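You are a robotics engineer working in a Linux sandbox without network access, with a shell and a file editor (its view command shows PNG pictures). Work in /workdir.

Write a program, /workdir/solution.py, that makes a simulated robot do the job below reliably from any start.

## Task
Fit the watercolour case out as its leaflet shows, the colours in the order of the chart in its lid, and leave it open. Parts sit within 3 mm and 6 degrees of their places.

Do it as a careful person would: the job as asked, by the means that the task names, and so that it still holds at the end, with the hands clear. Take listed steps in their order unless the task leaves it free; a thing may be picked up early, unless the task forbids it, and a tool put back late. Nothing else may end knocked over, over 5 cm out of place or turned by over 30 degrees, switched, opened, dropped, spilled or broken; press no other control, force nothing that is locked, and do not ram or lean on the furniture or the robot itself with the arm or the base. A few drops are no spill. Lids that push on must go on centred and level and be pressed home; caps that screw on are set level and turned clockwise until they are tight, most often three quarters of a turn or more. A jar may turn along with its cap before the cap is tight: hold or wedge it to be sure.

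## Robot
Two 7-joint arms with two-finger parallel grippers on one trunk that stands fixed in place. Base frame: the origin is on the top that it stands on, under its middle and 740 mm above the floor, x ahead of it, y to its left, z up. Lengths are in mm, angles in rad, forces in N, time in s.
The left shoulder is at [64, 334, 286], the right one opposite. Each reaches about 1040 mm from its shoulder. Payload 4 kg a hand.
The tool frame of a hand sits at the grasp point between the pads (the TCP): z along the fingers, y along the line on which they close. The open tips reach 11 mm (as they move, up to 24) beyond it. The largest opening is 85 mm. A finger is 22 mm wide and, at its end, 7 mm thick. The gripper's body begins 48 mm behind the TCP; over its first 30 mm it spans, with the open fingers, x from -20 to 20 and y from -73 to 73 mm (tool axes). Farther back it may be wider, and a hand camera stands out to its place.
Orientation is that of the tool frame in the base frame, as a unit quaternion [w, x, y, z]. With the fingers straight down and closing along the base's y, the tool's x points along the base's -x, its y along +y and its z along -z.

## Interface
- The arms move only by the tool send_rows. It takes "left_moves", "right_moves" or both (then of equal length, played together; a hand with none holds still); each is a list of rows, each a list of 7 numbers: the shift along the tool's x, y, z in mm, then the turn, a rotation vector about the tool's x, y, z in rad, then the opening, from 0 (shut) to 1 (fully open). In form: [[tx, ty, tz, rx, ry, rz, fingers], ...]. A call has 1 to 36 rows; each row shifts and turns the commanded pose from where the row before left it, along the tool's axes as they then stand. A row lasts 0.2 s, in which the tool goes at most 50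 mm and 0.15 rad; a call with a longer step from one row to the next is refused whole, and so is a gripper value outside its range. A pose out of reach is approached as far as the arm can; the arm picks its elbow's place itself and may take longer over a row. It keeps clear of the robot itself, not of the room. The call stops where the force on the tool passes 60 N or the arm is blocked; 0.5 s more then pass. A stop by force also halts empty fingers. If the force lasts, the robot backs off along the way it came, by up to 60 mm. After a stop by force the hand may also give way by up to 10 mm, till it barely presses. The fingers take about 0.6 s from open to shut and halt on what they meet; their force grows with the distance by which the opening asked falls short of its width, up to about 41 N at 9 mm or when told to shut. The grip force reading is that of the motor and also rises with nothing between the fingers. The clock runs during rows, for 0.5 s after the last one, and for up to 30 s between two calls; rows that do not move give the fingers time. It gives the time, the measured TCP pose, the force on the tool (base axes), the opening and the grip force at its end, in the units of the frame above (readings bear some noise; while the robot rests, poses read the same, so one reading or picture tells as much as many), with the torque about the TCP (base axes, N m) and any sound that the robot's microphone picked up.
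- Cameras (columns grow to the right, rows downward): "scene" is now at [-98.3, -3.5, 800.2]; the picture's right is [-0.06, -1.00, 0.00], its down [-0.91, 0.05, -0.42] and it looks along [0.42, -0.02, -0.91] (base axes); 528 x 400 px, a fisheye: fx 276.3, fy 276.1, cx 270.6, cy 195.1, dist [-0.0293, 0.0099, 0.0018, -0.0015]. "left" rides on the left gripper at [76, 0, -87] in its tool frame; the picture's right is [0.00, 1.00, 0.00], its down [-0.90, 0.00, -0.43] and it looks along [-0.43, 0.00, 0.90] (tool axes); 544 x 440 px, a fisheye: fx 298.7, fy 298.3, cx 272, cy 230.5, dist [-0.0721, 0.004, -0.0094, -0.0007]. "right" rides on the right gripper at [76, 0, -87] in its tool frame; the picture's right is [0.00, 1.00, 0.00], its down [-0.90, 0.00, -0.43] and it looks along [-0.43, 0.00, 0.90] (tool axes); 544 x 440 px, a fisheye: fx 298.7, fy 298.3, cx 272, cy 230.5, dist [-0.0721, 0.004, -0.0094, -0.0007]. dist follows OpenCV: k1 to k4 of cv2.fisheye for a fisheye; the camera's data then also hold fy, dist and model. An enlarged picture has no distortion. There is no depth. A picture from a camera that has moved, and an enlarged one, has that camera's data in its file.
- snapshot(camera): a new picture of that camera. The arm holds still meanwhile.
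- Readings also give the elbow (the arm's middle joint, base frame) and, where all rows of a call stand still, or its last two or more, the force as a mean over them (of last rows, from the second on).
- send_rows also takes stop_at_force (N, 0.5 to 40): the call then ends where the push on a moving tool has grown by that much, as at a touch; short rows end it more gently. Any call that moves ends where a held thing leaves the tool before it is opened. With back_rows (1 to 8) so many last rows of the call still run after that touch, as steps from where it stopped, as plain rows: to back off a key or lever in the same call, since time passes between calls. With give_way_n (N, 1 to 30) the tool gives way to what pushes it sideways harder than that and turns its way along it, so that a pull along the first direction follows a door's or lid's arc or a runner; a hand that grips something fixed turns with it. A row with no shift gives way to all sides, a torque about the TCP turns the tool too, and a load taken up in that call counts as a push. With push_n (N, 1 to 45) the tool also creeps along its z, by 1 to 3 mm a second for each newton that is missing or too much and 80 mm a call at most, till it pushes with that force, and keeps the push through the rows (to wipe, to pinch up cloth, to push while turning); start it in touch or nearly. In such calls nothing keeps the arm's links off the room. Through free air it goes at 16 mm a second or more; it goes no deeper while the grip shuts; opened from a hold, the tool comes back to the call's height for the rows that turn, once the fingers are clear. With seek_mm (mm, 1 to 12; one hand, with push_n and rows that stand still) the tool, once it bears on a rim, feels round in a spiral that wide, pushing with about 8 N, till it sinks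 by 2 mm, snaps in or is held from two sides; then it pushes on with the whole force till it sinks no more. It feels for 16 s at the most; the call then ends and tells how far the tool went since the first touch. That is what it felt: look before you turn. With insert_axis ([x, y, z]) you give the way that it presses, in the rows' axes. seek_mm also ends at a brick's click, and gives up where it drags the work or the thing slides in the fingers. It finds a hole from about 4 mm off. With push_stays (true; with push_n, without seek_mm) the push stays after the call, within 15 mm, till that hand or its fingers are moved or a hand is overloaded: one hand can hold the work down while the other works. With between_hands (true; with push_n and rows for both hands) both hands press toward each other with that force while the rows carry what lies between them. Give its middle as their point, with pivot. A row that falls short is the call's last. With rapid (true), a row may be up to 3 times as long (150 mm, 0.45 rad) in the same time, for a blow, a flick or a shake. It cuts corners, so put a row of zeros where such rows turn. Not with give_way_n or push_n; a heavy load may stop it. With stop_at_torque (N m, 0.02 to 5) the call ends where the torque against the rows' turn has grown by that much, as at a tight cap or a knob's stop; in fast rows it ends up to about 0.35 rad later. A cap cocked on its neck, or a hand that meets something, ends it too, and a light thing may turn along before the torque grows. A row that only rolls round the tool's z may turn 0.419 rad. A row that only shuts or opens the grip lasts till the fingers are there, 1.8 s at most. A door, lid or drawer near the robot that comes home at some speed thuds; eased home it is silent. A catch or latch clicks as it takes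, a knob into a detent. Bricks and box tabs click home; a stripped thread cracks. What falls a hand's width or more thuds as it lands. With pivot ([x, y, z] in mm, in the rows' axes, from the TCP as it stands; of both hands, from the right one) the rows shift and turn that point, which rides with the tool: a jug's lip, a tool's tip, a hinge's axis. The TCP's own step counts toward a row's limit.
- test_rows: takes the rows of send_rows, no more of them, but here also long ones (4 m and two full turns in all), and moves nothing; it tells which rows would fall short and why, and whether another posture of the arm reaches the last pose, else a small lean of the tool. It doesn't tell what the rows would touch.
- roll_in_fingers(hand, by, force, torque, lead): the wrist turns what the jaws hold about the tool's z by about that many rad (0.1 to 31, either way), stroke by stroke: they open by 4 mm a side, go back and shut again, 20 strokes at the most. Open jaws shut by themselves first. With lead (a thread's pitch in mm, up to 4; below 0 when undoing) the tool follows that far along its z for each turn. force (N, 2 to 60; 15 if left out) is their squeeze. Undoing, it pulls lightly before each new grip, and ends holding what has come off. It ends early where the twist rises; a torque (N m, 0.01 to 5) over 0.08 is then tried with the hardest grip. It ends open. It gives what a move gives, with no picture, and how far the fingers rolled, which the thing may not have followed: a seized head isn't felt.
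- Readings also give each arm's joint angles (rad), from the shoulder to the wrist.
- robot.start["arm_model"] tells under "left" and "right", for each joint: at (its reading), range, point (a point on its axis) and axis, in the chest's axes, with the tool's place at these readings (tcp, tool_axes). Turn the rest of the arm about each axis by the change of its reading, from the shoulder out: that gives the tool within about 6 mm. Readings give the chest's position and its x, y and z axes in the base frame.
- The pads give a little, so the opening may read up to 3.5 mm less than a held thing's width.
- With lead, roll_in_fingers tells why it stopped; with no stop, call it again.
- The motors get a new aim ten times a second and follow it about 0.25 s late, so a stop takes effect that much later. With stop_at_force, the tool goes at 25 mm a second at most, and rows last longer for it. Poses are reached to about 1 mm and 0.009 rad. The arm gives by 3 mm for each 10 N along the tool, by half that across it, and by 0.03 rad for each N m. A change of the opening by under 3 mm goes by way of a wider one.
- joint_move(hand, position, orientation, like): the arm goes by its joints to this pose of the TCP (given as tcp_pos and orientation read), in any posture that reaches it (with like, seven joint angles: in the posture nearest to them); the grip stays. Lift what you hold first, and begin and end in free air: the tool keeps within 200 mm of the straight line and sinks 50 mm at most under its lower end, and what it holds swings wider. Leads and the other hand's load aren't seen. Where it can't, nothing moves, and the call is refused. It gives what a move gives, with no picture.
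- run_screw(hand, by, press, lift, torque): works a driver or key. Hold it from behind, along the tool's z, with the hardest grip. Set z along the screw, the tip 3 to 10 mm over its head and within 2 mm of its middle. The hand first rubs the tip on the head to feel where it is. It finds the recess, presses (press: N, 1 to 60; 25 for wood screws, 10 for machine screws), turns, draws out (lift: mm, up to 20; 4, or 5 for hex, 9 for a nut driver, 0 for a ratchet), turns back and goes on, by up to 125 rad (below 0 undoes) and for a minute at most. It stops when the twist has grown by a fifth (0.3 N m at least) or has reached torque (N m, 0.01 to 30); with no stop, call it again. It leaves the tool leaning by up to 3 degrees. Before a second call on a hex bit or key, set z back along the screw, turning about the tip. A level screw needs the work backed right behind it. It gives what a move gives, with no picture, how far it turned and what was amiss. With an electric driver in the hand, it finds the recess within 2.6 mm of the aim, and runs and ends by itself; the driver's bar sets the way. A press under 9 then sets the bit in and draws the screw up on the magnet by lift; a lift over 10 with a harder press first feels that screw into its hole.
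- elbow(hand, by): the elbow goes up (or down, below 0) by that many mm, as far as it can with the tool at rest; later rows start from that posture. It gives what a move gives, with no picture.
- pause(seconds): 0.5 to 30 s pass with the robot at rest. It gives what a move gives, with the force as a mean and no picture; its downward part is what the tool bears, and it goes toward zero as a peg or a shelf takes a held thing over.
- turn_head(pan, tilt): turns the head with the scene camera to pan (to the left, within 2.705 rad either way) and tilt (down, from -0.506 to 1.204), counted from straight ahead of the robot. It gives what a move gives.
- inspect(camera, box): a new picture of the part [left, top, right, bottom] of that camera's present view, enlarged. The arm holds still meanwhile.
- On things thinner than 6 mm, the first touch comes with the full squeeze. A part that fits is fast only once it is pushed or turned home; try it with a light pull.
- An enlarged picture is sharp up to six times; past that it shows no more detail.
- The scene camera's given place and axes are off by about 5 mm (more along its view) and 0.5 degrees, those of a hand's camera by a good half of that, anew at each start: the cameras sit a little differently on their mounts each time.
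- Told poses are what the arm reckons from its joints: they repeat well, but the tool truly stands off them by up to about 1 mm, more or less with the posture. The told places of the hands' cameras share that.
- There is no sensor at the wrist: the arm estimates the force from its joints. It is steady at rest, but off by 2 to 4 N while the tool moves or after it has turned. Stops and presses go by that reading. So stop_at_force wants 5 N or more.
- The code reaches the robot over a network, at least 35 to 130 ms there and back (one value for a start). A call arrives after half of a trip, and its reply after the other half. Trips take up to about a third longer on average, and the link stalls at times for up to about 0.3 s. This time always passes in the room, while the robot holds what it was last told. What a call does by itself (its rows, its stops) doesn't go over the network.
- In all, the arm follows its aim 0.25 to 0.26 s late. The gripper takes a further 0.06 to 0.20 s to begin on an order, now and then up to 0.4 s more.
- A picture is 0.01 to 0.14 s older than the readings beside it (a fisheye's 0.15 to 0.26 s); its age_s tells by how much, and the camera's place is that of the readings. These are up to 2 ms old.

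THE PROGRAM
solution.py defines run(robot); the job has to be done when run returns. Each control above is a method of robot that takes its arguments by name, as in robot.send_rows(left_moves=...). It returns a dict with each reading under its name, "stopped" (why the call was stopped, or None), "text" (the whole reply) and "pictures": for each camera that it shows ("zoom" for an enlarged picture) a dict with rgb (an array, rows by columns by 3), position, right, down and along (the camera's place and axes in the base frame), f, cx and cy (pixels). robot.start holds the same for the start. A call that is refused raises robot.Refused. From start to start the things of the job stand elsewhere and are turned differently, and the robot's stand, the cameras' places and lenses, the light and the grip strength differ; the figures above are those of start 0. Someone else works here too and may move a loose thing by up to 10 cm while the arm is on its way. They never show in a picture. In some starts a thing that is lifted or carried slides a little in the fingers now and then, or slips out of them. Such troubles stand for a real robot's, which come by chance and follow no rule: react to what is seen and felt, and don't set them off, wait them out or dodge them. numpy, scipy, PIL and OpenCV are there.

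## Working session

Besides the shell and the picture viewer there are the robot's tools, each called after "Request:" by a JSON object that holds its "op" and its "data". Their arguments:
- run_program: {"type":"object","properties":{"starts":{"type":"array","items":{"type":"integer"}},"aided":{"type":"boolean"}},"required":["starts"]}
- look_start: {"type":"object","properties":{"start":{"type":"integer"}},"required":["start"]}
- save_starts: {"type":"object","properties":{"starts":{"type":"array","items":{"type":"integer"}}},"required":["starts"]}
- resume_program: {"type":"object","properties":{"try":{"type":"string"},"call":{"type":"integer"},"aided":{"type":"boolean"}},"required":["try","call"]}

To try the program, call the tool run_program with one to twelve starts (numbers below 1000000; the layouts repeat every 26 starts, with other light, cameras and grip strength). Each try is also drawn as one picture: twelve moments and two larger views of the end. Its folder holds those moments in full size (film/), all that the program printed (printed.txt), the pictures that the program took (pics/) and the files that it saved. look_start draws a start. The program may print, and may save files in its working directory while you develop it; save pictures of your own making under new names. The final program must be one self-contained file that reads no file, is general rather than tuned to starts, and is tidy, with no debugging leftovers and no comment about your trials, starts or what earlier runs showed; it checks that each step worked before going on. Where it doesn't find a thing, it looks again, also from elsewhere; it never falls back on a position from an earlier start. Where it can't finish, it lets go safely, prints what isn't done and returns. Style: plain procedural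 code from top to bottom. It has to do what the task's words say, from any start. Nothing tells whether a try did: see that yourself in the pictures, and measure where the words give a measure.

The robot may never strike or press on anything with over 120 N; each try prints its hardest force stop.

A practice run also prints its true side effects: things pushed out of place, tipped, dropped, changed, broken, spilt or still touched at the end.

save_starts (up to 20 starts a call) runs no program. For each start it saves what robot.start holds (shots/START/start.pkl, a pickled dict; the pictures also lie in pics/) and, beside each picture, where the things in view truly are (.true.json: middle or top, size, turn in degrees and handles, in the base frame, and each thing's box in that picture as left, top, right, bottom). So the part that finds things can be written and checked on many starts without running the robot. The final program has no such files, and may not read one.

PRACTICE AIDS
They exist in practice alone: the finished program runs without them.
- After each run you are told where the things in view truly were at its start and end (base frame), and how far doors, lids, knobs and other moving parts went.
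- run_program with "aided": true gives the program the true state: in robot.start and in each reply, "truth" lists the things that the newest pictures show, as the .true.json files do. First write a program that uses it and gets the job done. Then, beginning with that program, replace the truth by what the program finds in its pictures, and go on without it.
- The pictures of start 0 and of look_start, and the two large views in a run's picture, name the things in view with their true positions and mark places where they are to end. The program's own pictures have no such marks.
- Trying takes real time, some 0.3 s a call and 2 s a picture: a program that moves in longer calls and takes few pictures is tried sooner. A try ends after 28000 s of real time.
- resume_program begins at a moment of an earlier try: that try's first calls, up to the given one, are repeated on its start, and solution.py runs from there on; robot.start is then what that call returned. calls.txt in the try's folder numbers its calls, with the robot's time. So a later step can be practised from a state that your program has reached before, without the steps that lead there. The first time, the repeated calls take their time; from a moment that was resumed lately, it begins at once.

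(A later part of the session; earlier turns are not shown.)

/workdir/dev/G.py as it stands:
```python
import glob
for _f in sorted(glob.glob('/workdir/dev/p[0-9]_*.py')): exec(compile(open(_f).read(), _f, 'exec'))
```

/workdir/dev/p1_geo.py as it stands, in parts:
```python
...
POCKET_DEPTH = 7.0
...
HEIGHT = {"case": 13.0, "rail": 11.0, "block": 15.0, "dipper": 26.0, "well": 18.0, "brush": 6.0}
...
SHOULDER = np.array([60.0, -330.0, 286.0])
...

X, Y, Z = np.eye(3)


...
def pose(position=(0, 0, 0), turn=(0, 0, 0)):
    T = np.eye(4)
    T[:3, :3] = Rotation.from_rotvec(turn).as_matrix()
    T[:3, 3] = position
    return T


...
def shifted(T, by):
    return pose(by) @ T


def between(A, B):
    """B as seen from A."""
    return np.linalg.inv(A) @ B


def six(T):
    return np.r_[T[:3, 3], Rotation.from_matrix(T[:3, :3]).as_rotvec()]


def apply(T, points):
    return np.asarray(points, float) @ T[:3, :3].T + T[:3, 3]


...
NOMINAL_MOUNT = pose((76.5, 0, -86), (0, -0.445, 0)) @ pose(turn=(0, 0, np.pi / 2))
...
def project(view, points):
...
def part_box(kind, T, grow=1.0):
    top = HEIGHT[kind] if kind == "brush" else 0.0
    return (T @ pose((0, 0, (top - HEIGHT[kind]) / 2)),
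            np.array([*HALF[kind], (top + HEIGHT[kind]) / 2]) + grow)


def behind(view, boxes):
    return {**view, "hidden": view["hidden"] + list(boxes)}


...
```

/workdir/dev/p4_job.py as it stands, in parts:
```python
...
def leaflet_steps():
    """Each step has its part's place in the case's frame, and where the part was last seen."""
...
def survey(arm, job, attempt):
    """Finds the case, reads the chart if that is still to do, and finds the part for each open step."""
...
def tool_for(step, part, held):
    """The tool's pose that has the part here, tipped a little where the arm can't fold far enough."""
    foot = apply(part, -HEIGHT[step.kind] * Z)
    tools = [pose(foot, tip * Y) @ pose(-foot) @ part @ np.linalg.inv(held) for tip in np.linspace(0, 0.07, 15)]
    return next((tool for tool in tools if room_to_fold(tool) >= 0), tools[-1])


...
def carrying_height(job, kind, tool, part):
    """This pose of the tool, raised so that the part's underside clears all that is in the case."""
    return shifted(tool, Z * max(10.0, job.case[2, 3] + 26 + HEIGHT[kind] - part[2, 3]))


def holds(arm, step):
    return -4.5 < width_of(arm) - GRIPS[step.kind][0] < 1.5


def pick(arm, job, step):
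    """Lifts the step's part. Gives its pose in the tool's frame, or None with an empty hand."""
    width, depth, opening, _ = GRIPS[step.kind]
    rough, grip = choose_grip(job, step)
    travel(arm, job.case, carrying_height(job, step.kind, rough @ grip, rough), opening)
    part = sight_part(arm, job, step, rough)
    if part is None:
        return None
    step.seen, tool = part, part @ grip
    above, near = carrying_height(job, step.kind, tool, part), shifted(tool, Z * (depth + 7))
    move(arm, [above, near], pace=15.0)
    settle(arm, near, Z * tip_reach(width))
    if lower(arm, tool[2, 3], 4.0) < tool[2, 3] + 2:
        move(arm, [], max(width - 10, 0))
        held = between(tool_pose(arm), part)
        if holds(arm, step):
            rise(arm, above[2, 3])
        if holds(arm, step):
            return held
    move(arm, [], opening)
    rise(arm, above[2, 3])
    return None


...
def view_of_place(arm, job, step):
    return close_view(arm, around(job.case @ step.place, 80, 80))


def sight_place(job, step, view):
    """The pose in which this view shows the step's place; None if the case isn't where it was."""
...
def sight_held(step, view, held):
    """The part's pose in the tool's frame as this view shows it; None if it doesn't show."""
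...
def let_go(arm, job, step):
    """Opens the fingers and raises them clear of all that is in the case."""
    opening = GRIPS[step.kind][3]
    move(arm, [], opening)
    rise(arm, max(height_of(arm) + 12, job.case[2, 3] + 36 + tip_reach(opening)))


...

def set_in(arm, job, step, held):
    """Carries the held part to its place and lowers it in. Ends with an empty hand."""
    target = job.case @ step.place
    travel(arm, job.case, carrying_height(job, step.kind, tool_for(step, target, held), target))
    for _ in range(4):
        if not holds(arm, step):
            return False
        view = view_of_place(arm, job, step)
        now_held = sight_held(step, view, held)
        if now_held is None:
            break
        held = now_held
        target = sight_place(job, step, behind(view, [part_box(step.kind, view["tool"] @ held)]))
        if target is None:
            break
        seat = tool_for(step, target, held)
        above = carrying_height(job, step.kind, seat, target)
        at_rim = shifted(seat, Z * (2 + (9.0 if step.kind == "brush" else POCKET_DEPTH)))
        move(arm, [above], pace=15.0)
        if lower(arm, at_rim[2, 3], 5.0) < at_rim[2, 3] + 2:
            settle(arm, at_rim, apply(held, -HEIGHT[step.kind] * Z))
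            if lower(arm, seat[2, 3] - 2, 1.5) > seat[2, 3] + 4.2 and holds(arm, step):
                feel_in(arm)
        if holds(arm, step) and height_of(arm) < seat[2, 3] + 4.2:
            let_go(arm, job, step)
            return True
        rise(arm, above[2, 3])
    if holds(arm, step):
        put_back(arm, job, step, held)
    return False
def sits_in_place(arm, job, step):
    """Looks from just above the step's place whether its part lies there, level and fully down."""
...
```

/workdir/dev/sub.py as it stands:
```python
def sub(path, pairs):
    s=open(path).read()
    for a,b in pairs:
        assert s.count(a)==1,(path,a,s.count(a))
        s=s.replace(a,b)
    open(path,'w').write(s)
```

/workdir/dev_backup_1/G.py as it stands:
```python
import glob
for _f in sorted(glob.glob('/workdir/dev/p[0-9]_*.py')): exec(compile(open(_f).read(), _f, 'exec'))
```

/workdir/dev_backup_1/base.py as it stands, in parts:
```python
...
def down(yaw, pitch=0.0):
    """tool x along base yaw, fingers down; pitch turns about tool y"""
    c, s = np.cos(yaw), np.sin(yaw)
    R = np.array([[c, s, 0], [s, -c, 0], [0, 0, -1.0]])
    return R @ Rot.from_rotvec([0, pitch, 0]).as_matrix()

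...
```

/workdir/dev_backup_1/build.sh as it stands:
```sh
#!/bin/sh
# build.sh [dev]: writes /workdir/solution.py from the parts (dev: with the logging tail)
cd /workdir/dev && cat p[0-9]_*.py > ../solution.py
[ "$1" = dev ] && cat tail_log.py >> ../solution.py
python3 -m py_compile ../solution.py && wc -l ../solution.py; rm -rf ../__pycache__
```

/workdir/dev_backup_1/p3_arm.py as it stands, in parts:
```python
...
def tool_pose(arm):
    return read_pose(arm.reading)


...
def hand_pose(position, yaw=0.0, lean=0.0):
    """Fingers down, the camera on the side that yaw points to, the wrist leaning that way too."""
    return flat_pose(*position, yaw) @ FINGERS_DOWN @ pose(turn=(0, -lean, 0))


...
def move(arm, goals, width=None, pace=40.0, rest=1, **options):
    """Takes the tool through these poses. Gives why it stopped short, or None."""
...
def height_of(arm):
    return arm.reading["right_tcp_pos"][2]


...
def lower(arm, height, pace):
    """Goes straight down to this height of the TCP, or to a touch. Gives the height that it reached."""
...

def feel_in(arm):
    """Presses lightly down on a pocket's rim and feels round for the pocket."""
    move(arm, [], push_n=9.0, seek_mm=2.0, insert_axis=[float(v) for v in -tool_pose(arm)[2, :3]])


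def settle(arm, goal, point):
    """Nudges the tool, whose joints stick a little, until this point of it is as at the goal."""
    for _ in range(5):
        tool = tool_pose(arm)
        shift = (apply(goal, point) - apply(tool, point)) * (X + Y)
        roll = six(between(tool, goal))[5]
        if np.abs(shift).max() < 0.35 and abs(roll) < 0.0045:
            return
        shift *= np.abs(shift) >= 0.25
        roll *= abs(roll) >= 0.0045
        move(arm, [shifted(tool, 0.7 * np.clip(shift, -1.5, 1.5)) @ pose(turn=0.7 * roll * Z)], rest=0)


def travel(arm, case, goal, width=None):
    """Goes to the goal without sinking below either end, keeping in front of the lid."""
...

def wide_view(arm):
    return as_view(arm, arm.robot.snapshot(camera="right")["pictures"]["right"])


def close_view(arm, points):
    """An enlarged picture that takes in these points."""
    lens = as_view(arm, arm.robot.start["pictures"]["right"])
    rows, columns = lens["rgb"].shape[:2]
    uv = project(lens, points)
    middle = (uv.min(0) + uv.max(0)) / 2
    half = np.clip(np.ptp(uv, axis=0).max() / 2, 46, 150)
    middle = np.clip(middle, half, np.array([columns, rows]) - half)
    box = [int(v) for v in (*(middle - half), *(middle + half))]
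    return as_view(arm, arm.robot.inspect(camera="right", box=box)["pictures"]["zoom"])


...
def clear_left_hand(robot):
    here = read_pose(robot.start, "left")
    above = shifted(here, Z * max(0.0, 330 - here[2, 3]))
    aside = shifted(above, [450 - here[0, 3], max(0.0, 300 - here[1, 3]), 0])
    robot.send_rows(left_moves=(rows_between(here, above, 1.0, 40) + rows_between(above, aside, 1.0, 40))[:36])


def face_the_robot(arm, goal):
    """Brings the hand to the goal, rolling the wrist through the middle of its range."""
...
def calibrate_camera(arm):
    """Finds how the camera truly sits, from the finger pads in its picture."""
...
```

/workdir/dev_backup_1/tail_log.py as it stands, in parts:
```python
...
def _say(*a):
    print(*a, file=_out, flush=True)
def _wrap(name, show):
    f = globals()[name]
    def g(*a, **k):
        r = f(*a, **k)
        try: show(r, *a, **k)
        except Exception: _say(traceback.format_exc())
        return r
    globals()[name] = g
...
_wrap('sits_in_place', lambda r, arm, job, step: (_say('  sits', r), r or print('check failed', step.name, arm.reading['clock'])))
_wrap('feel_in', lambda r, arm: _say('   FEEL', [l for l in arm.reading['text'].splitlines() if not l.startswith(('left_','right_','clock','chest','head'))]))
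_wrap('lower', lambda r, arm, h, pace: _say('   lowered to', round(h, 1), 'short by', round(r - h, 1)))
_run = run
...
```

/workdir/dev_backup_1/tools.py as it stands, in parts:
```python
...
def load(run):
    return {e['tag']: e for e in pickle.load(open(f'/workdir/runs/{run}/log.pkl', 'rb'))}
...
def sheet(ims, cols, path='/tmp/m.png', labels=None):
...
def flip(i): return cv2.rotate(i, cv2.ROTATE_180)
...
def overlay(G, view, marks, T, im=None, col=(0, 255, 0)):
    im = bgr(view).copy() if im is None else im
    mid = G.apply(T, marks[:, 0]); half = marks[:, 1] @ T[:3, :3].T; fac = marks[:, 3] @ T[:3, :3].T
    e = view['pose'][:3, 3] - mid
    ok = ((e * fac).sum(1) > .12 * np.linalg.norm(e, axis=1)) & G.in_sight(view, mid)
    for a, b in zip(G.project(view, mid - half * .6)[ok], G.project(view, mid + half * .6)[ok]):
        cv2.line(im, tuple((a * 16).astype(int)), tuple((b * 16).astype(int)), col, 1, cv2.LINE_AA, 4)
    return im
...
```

View /tmp/m.png

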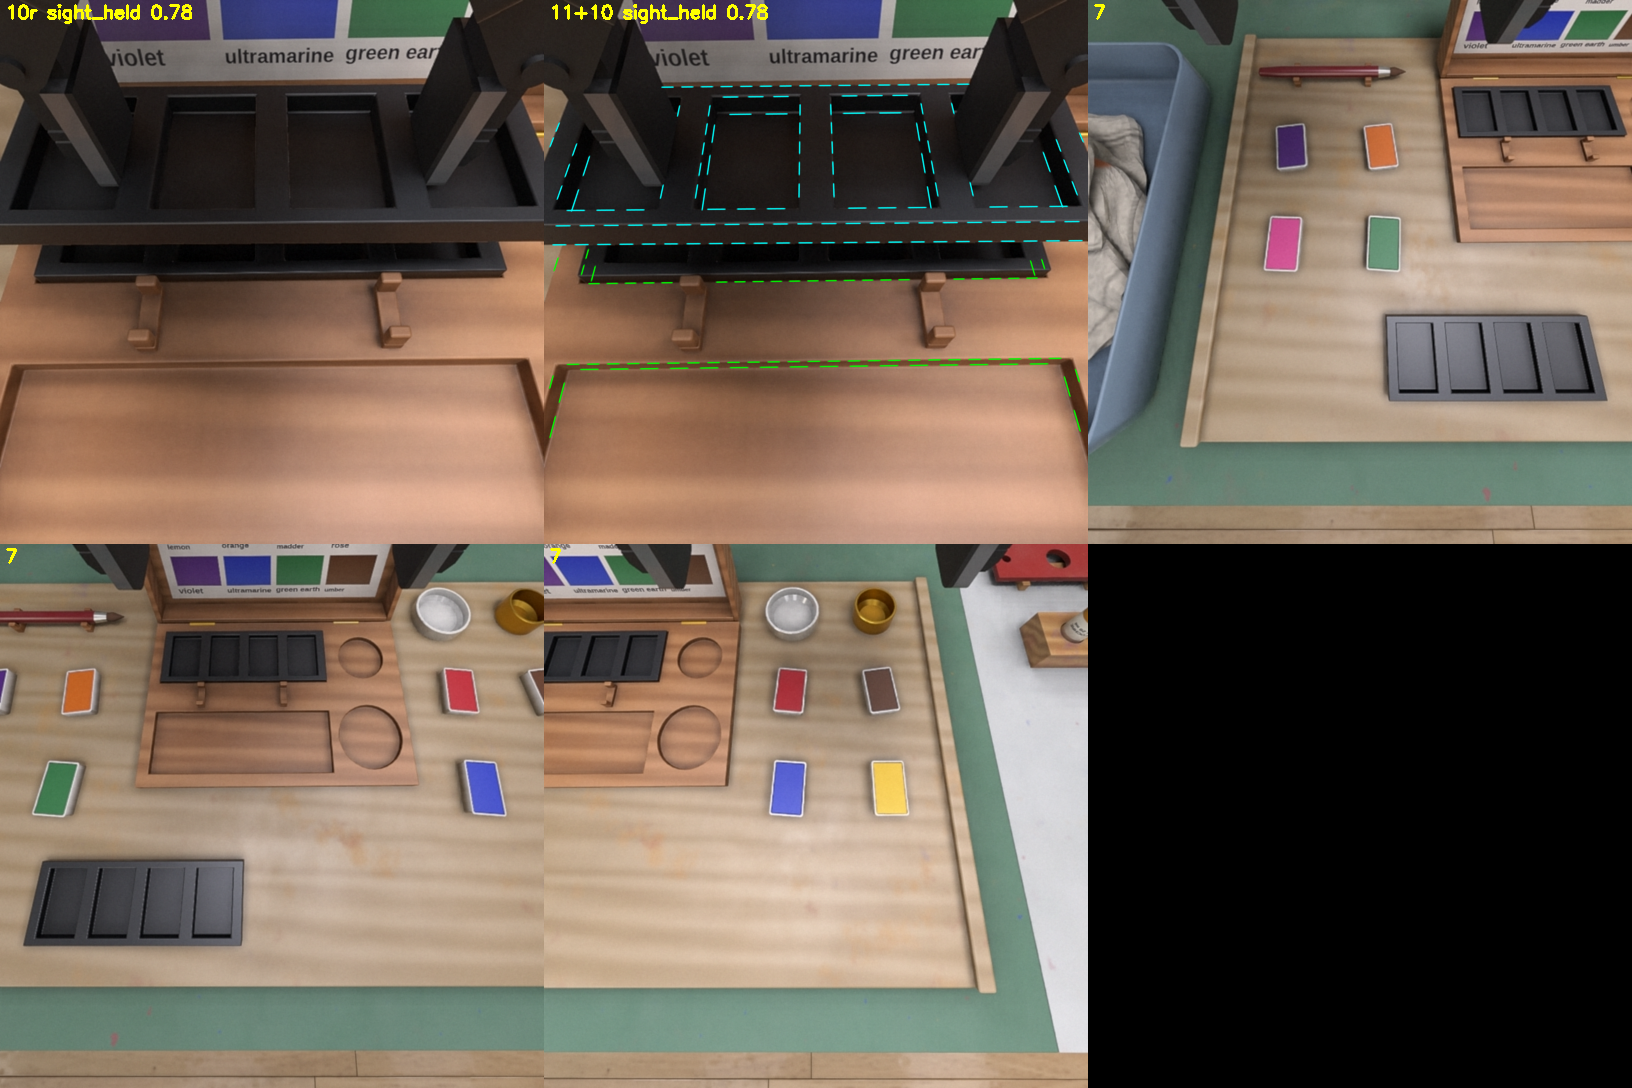

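```bash
cd /workdir
rm -rf dev_backup_1; mkdir -p keep; cat dev/p[0-9]_*.py > keep/v021.py
```

```text
(no output)
```

```bash
cd /workdir/dev; grep -A9 "fit#22 " ../runs/021_start27/trace.txt | cut -c1-130| grep -E "held|lowered"; grep -B2 -A9 "fit#64 " ../runs/021_start19/trace.txt | cut -c1-130| grep -E "held|lowered|pick"; python3 - <<'EOF'
from tools import *
import G
ims=[];lab=[]
for run,k in (('021_start27',22),('021_start27',29),('021_start19',64)):
    e=pickle.load(open(f'/workdir/runs/{run}/log.pkl','rb'))[k]; v=e['views'][0]
    c=G.project(v,e['T'][:3,3])[0].astype(int)
    for T,col in ((e['T'],(0,255,0)),(e['expected'],(0,0,255))):
        im=overlay(G,v,e['models'][0],T,None,col)
        im=im[max(0,c[1]-110):c[1]+90,c[0]-125:c[0]+125]
        ims.append(cv2.resize(flip(im),None,fx=2.4,fy=2.4,interpolation=cv2.INTER_CUBIC)); lab.append(f'{run} {k}')
sheet([ims[i] for i in (0,2,4,1,3,5)],3,labels=[lab[i] for i in (0,2,4,1,3,5)])
EOF
```

```text
   fit#22 sight_held share 0.78 d [-0.54 -0.04  3.3  -0.09  1.66 -0.24]
   lowered to 55.1 short by -0.1
   lowered to 44.1 short by 5.6
   lowered to 39.7 short by -0.4
   move pick t 228.2 stopped None  tcp [310.8 -29.9  39.5] F [1.9 2.2 1.3] w 40.0 []
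   fit#64 sight_held share 0.84 d [-0.72  0.25  3.05  0.02 -0.45 -0.08]
   lowered to 55.5 short by -0.5
   lowered to 44.5 short by 4.1
```

View /tmp/m.png

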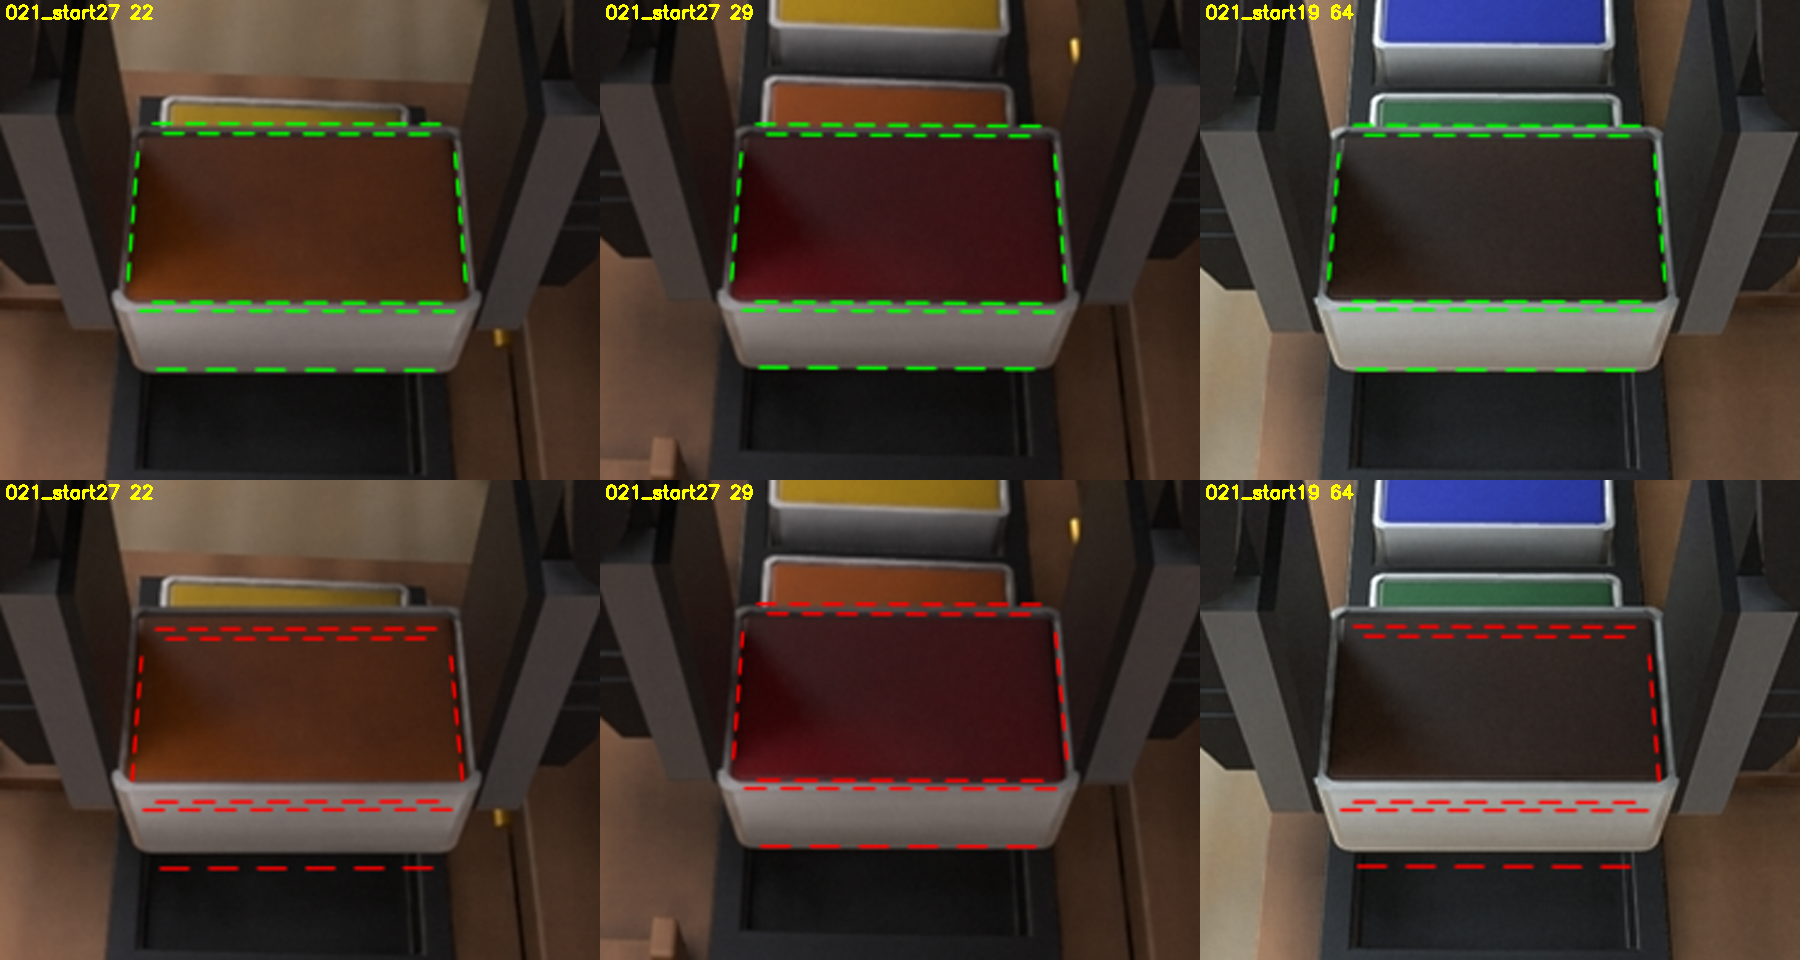

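```bash
cd /workdir/dev; python3 - <<'EOF'
from sub import sub
sub('p1_geo.py',[
('''X, Y, Z = np.eye(3)
''','''# The close-fitting parts go in tipped, one corner first. For each: that corner of its foot, and
# the tip as a turn about the case's x and y.
LEAD_INS = {"rail": ((25, 75), (-0.035, 0.08)), "dipper": ((20, 0), (0, 0.14)), "well": ((26, 0), (0, 0.12))}

X, Y, Z = np.eye(3)
'''),
('''def between(A, B):''','''def turned(T, about, turn):
    return pose(about, turn) @ pose(-about) @ T


def between(A, B):'''),
])
s=open('p3_arm.py').read()
a=s.index('def feel_in'); b=s.index('def settle')
s=s[:a]+s[b:]
a=s.index('def wide_view'); b=s.index('def close_view')
s=s[:a]+s[b:]
open('p3_arm.py','w').write(s)
s=open('p4_job.py').read()
a=s.index('        seat = tool_for(step, target, held)'); b=s.index('    if holds(arm, step):\n        put_back')
s=s[:a]+'''        seat = tool_for(step, target, held)
        above = carrying_height(job, step.kind, seat, target)
        if lower_in(arm, job, step, target, seat, above):
            let_go(arm, job, step)
            return True
        move(arm, [shifted(tool_pose(arm), Z * (above[2, 3] - height_of(arm))), above], pace=12.0)
'''+s[b:]
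s=s.replace('''def set_in(''','''def lower_in(arm, job, step, target, seat, above):
    """Lowers the held part into its pocket. A tipped part's corner is slid up to the pocket's walls,
    which then guide it as it comes level. Gives whether the part got down."""
    corner, tip = (job.case[:3, :2] @ v for v in LEAD_INS.get(step.kind, ((0, 0), (0, 0))))
    outward = job.case[:3, :2] @ np.sign(job.case[:3, :2].T @ corner).round()
    corner = corner + apply(target, -HEIGHT[step.kind] * Z)

    def stage(slide, height, turn):
        return shifted(turned(seat, corner, turn), slide * outward + height * Z)
    at_rim = stage(-1.4, POCKET_DEPTH + 2.5, tip)
    move(arm, [shifted(at_rim, Z * (above[2, 3] - seat[2, 3] - POCKET_DEPTH))], pace=15.0)
    if lower(arm, at_rim[2, 3], 5.0) > at_rim[2, 3] + 1.8:
        return False
    settle(arm, at_rim, apply(np.linalg.inv(seat), corner))
    if tip.any():
        move(arm, [stage(-1.4, 4.8, tip), stage(1.2, 4.8, tip), stage(1.2, 4.5, tip * Y), stage(1.0, 4.0, 0 * Z)],
             pace=1.5, rest=0)
    return lower(arm, seat[2, 3] - 1.5, 1.5) < seat[2, 3] + 4.5 and holds(arm, step)


def set_in(''')
s=s.replace("tools = [pose(foot, tip * Y) @ pose(-foot) @ part @ np.linalg.inv(held) for","tools = [turned(part @ np.linalg.inv(held), foot, tip * Y) for")
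s=s.replace('''    corner, tip = (job.case[:3, :2] @ v for v in LEAD_INS.get(step.kind, ((0, 0), (0, 0))))
    outward = job.case[:3, :2] @ np.sign(job.case[:3, :2].T @ corner).round()
    corner = corner + apply(target, -HEIGHT[step.kind] * Z)
''','''    corner, tip = LEAD_INS.get(step.kind, ((0, 0), (0, 0)))
    outward, tip = job.case[:3, :2] @ np.sign(corner), job.case[:3, :2] @ tip
    corner = apply(target, -HEIGHT[step.kind] * Z) + job.case[:3, :2] @ corner
''')
open('p4_job.py','w').write(s)
sub('tail_log.py',[("""_wrap('feel_in', lambda r, arm: _say('   FEEL', [l for l in arm.reading['text'].splitlines() if not l.startswith(('left_','right_','clock','chest','head'))]))\n""",
"""_wrap('lower_in', lambda r, arm, job, step, *a: r or (_say('   FEEL not down'), print('not down', step.name, arm.reading['clock'])))\n""")])
EOF
grep -n "def rows_between" -A6 p3_arm.py
cat > tail_ins.py <<'EOF'

# ---- insertion experiment: the same part in and out with aim errors
def _run(robot):
    arm = SimpleNamespace(robot=robot, reading=robot.start, opening=1.0, mount=NOMINAL_MOUNT)
    job = SimpleNamespace(steps=leaflet_steps(), case=None, swatches=None)
    clear_left_hand(robot)
    face_the_robot(arm, hand_pose((SHOULDER[0] + 270, SHOULDER[1] - 165, 240)))
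    calibrate_camera(arm)
    survey(arm, job, 0)
    for step in (job.steps[0], job.steps[1], job.steps[10], job.steps[11]):
        held = pick(arm, job, step)
        target = job.case @ step.place
        travel(arm, job.case, carrying_height(job, step.kind, tool_for(step, target, held), target))
        out = []
        for err in ((1.2, 1.2), (-1.2, 1.2), (1.2, -1.2), (-1.2, -1.2), (0, 0)):
            view = view_of_place(arm, job, step)
            new = sight_held(step, view, held)
            moved = six(between(held, new)); held = new
            old = job.case
            target = sight_place(job, step, behind(view, [part_box(step.kind, view["tool"] @ held)]))
            target = shifted(target, (*err, 0))
            seat = tool_for(step, target, held); above = carrying_height(job, step.kind, seat, target)
            ok = lower_in(arm, job, step, target, seat, above)
            out.append(f"[slid {np.abs(moved[:3]).max():.1f} {np.abs(moved[3:]).max()*57:.1f} case {np.linalg.norm(job.case[:3,3]-old[:3,3]):.1f}] {err} {ok} {height_of(arm)-seat[2,3]:.1f}")
            if any(err): move(arm, [shifted(tool_pose(arm), Z * (above[2, 3] - height_of(arm))), above], pace=12.0)
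        let_go(arm, job, step)
        step.done = sits_in_place(arm, job, step)
        print(step.name, step.done, *out)
EOF
./build.sh dev; cat tail_ins.py >> ../solution.py
```

```text
26:def rows_between(A, B, opening, pace):
27-    shift, turn = B[:3, 3] - A[:3, 3], six(between(A, B))[3:]
28-    count = int(max(1, np.ceil(np.linalg.norm(shift) / pace), np.ceil(np.linalg.norm(turn) / 0.14)))
29-    axes = [(A @ pose(turn=turn * i / count))[:3, :3] for i in range(count)]
30-    return [[float(v) for v in (*(R.T @ shift / count), *(turn / count), opening)] for R in axes]
31-
32-
996 ../solution.py
```

```bash
cd /workdir; ls; ls dev keep; wc -l dev/p*.py; cat dev/tail_ins.py
```

```text
dev
keep
pics
runs
shots
solution.py
start0
dev:
G.py
b1.py
base.py
build.sh
bundle.py
he0.npy
he0.py
m_case.py
m_f2.py
m_fing.py
m_lid.py
m_lid2.py
m_mv.py
m_parts.py
meas.py
p1_geo.py
p2_find.py
p3_arm.py
p4_job.py
show.py
stats.py
sub.py
t_find.py
t_fing.py
tail_gap.py
tail_ins.py
tail_log.py
tail_nudge.py
tail_survey.py
tools.py

keep:
v021.py
  374 dev/p1_geo.py
  131 dev/p2_find.py
  137 dev/p3_arm.py
  305 dev/p4_job.py
  947 total

# ---- insertion experiment: the same part in and out with aim errors
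def _run(robot):
    arm = SimpleNamespace(robot=robot, reading=robot.start, opening=1.0, mount=NOMINAL_MOUNT)
    job = SimpleNamespace(steps=leaflet_steps(), case=None, swatches=None)
    clear_left_hand(robot)
    face_the_robot(arm, hand_pose((SHOULDER[0] + 270, SHOULDER[1] - 165, 240)))
    calibrate_camera(arm)
    survey(arm, job, 0)
    for step in (job.steps[0], job.steps[1], job.steps[10], job.steps[11]):
        held = pick(arm, job, step)
        target = job.case @ step.place
        travel(arm, job.case, carrying_height(job, step.kind, tool_for(step, target, held), target))
        out = []
        for err in ((1.2, 1.2), (-1.2, 1.2), (1.2, -1.2), (-1.2, -1.2), (0, 0)):
            view = view_of_place(arm, job, step)
            new = sight_held(step, view, held)
            moved = six(between(held, new)); held = new
            old = job.case
            target = sight_place(job, step, behind(view, [part_box(step.kind, view["tool"] @ held)]))
            target = shifted(target, (*err, 0))
            seat = tool_for(step, target, held); above = carrying_height(job, step.kind, seat, target)
            ok = lower_in(arm, job, step, target, seat, above)
            out.append(f"[slid {np.abs(moved[:3]).max():.1f} {np.abs(moved[3:]).max()*57:.1f} case {np.linalg.norm(job.case[:3,3]-old[:3,3]):.1f}] {err} {ok} {height_of(arm)-seat[2,3]:.1f}")
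            if any(err): move(arm, [shifted(tool_pose(arm), Z * (above[2, 3] - height_of(arm))), above], pace=12.0)
        let_go(arm, job, step)
        step.done = sits_in_place(arm, job, step)
        print(step.name, step.done, *out)
```

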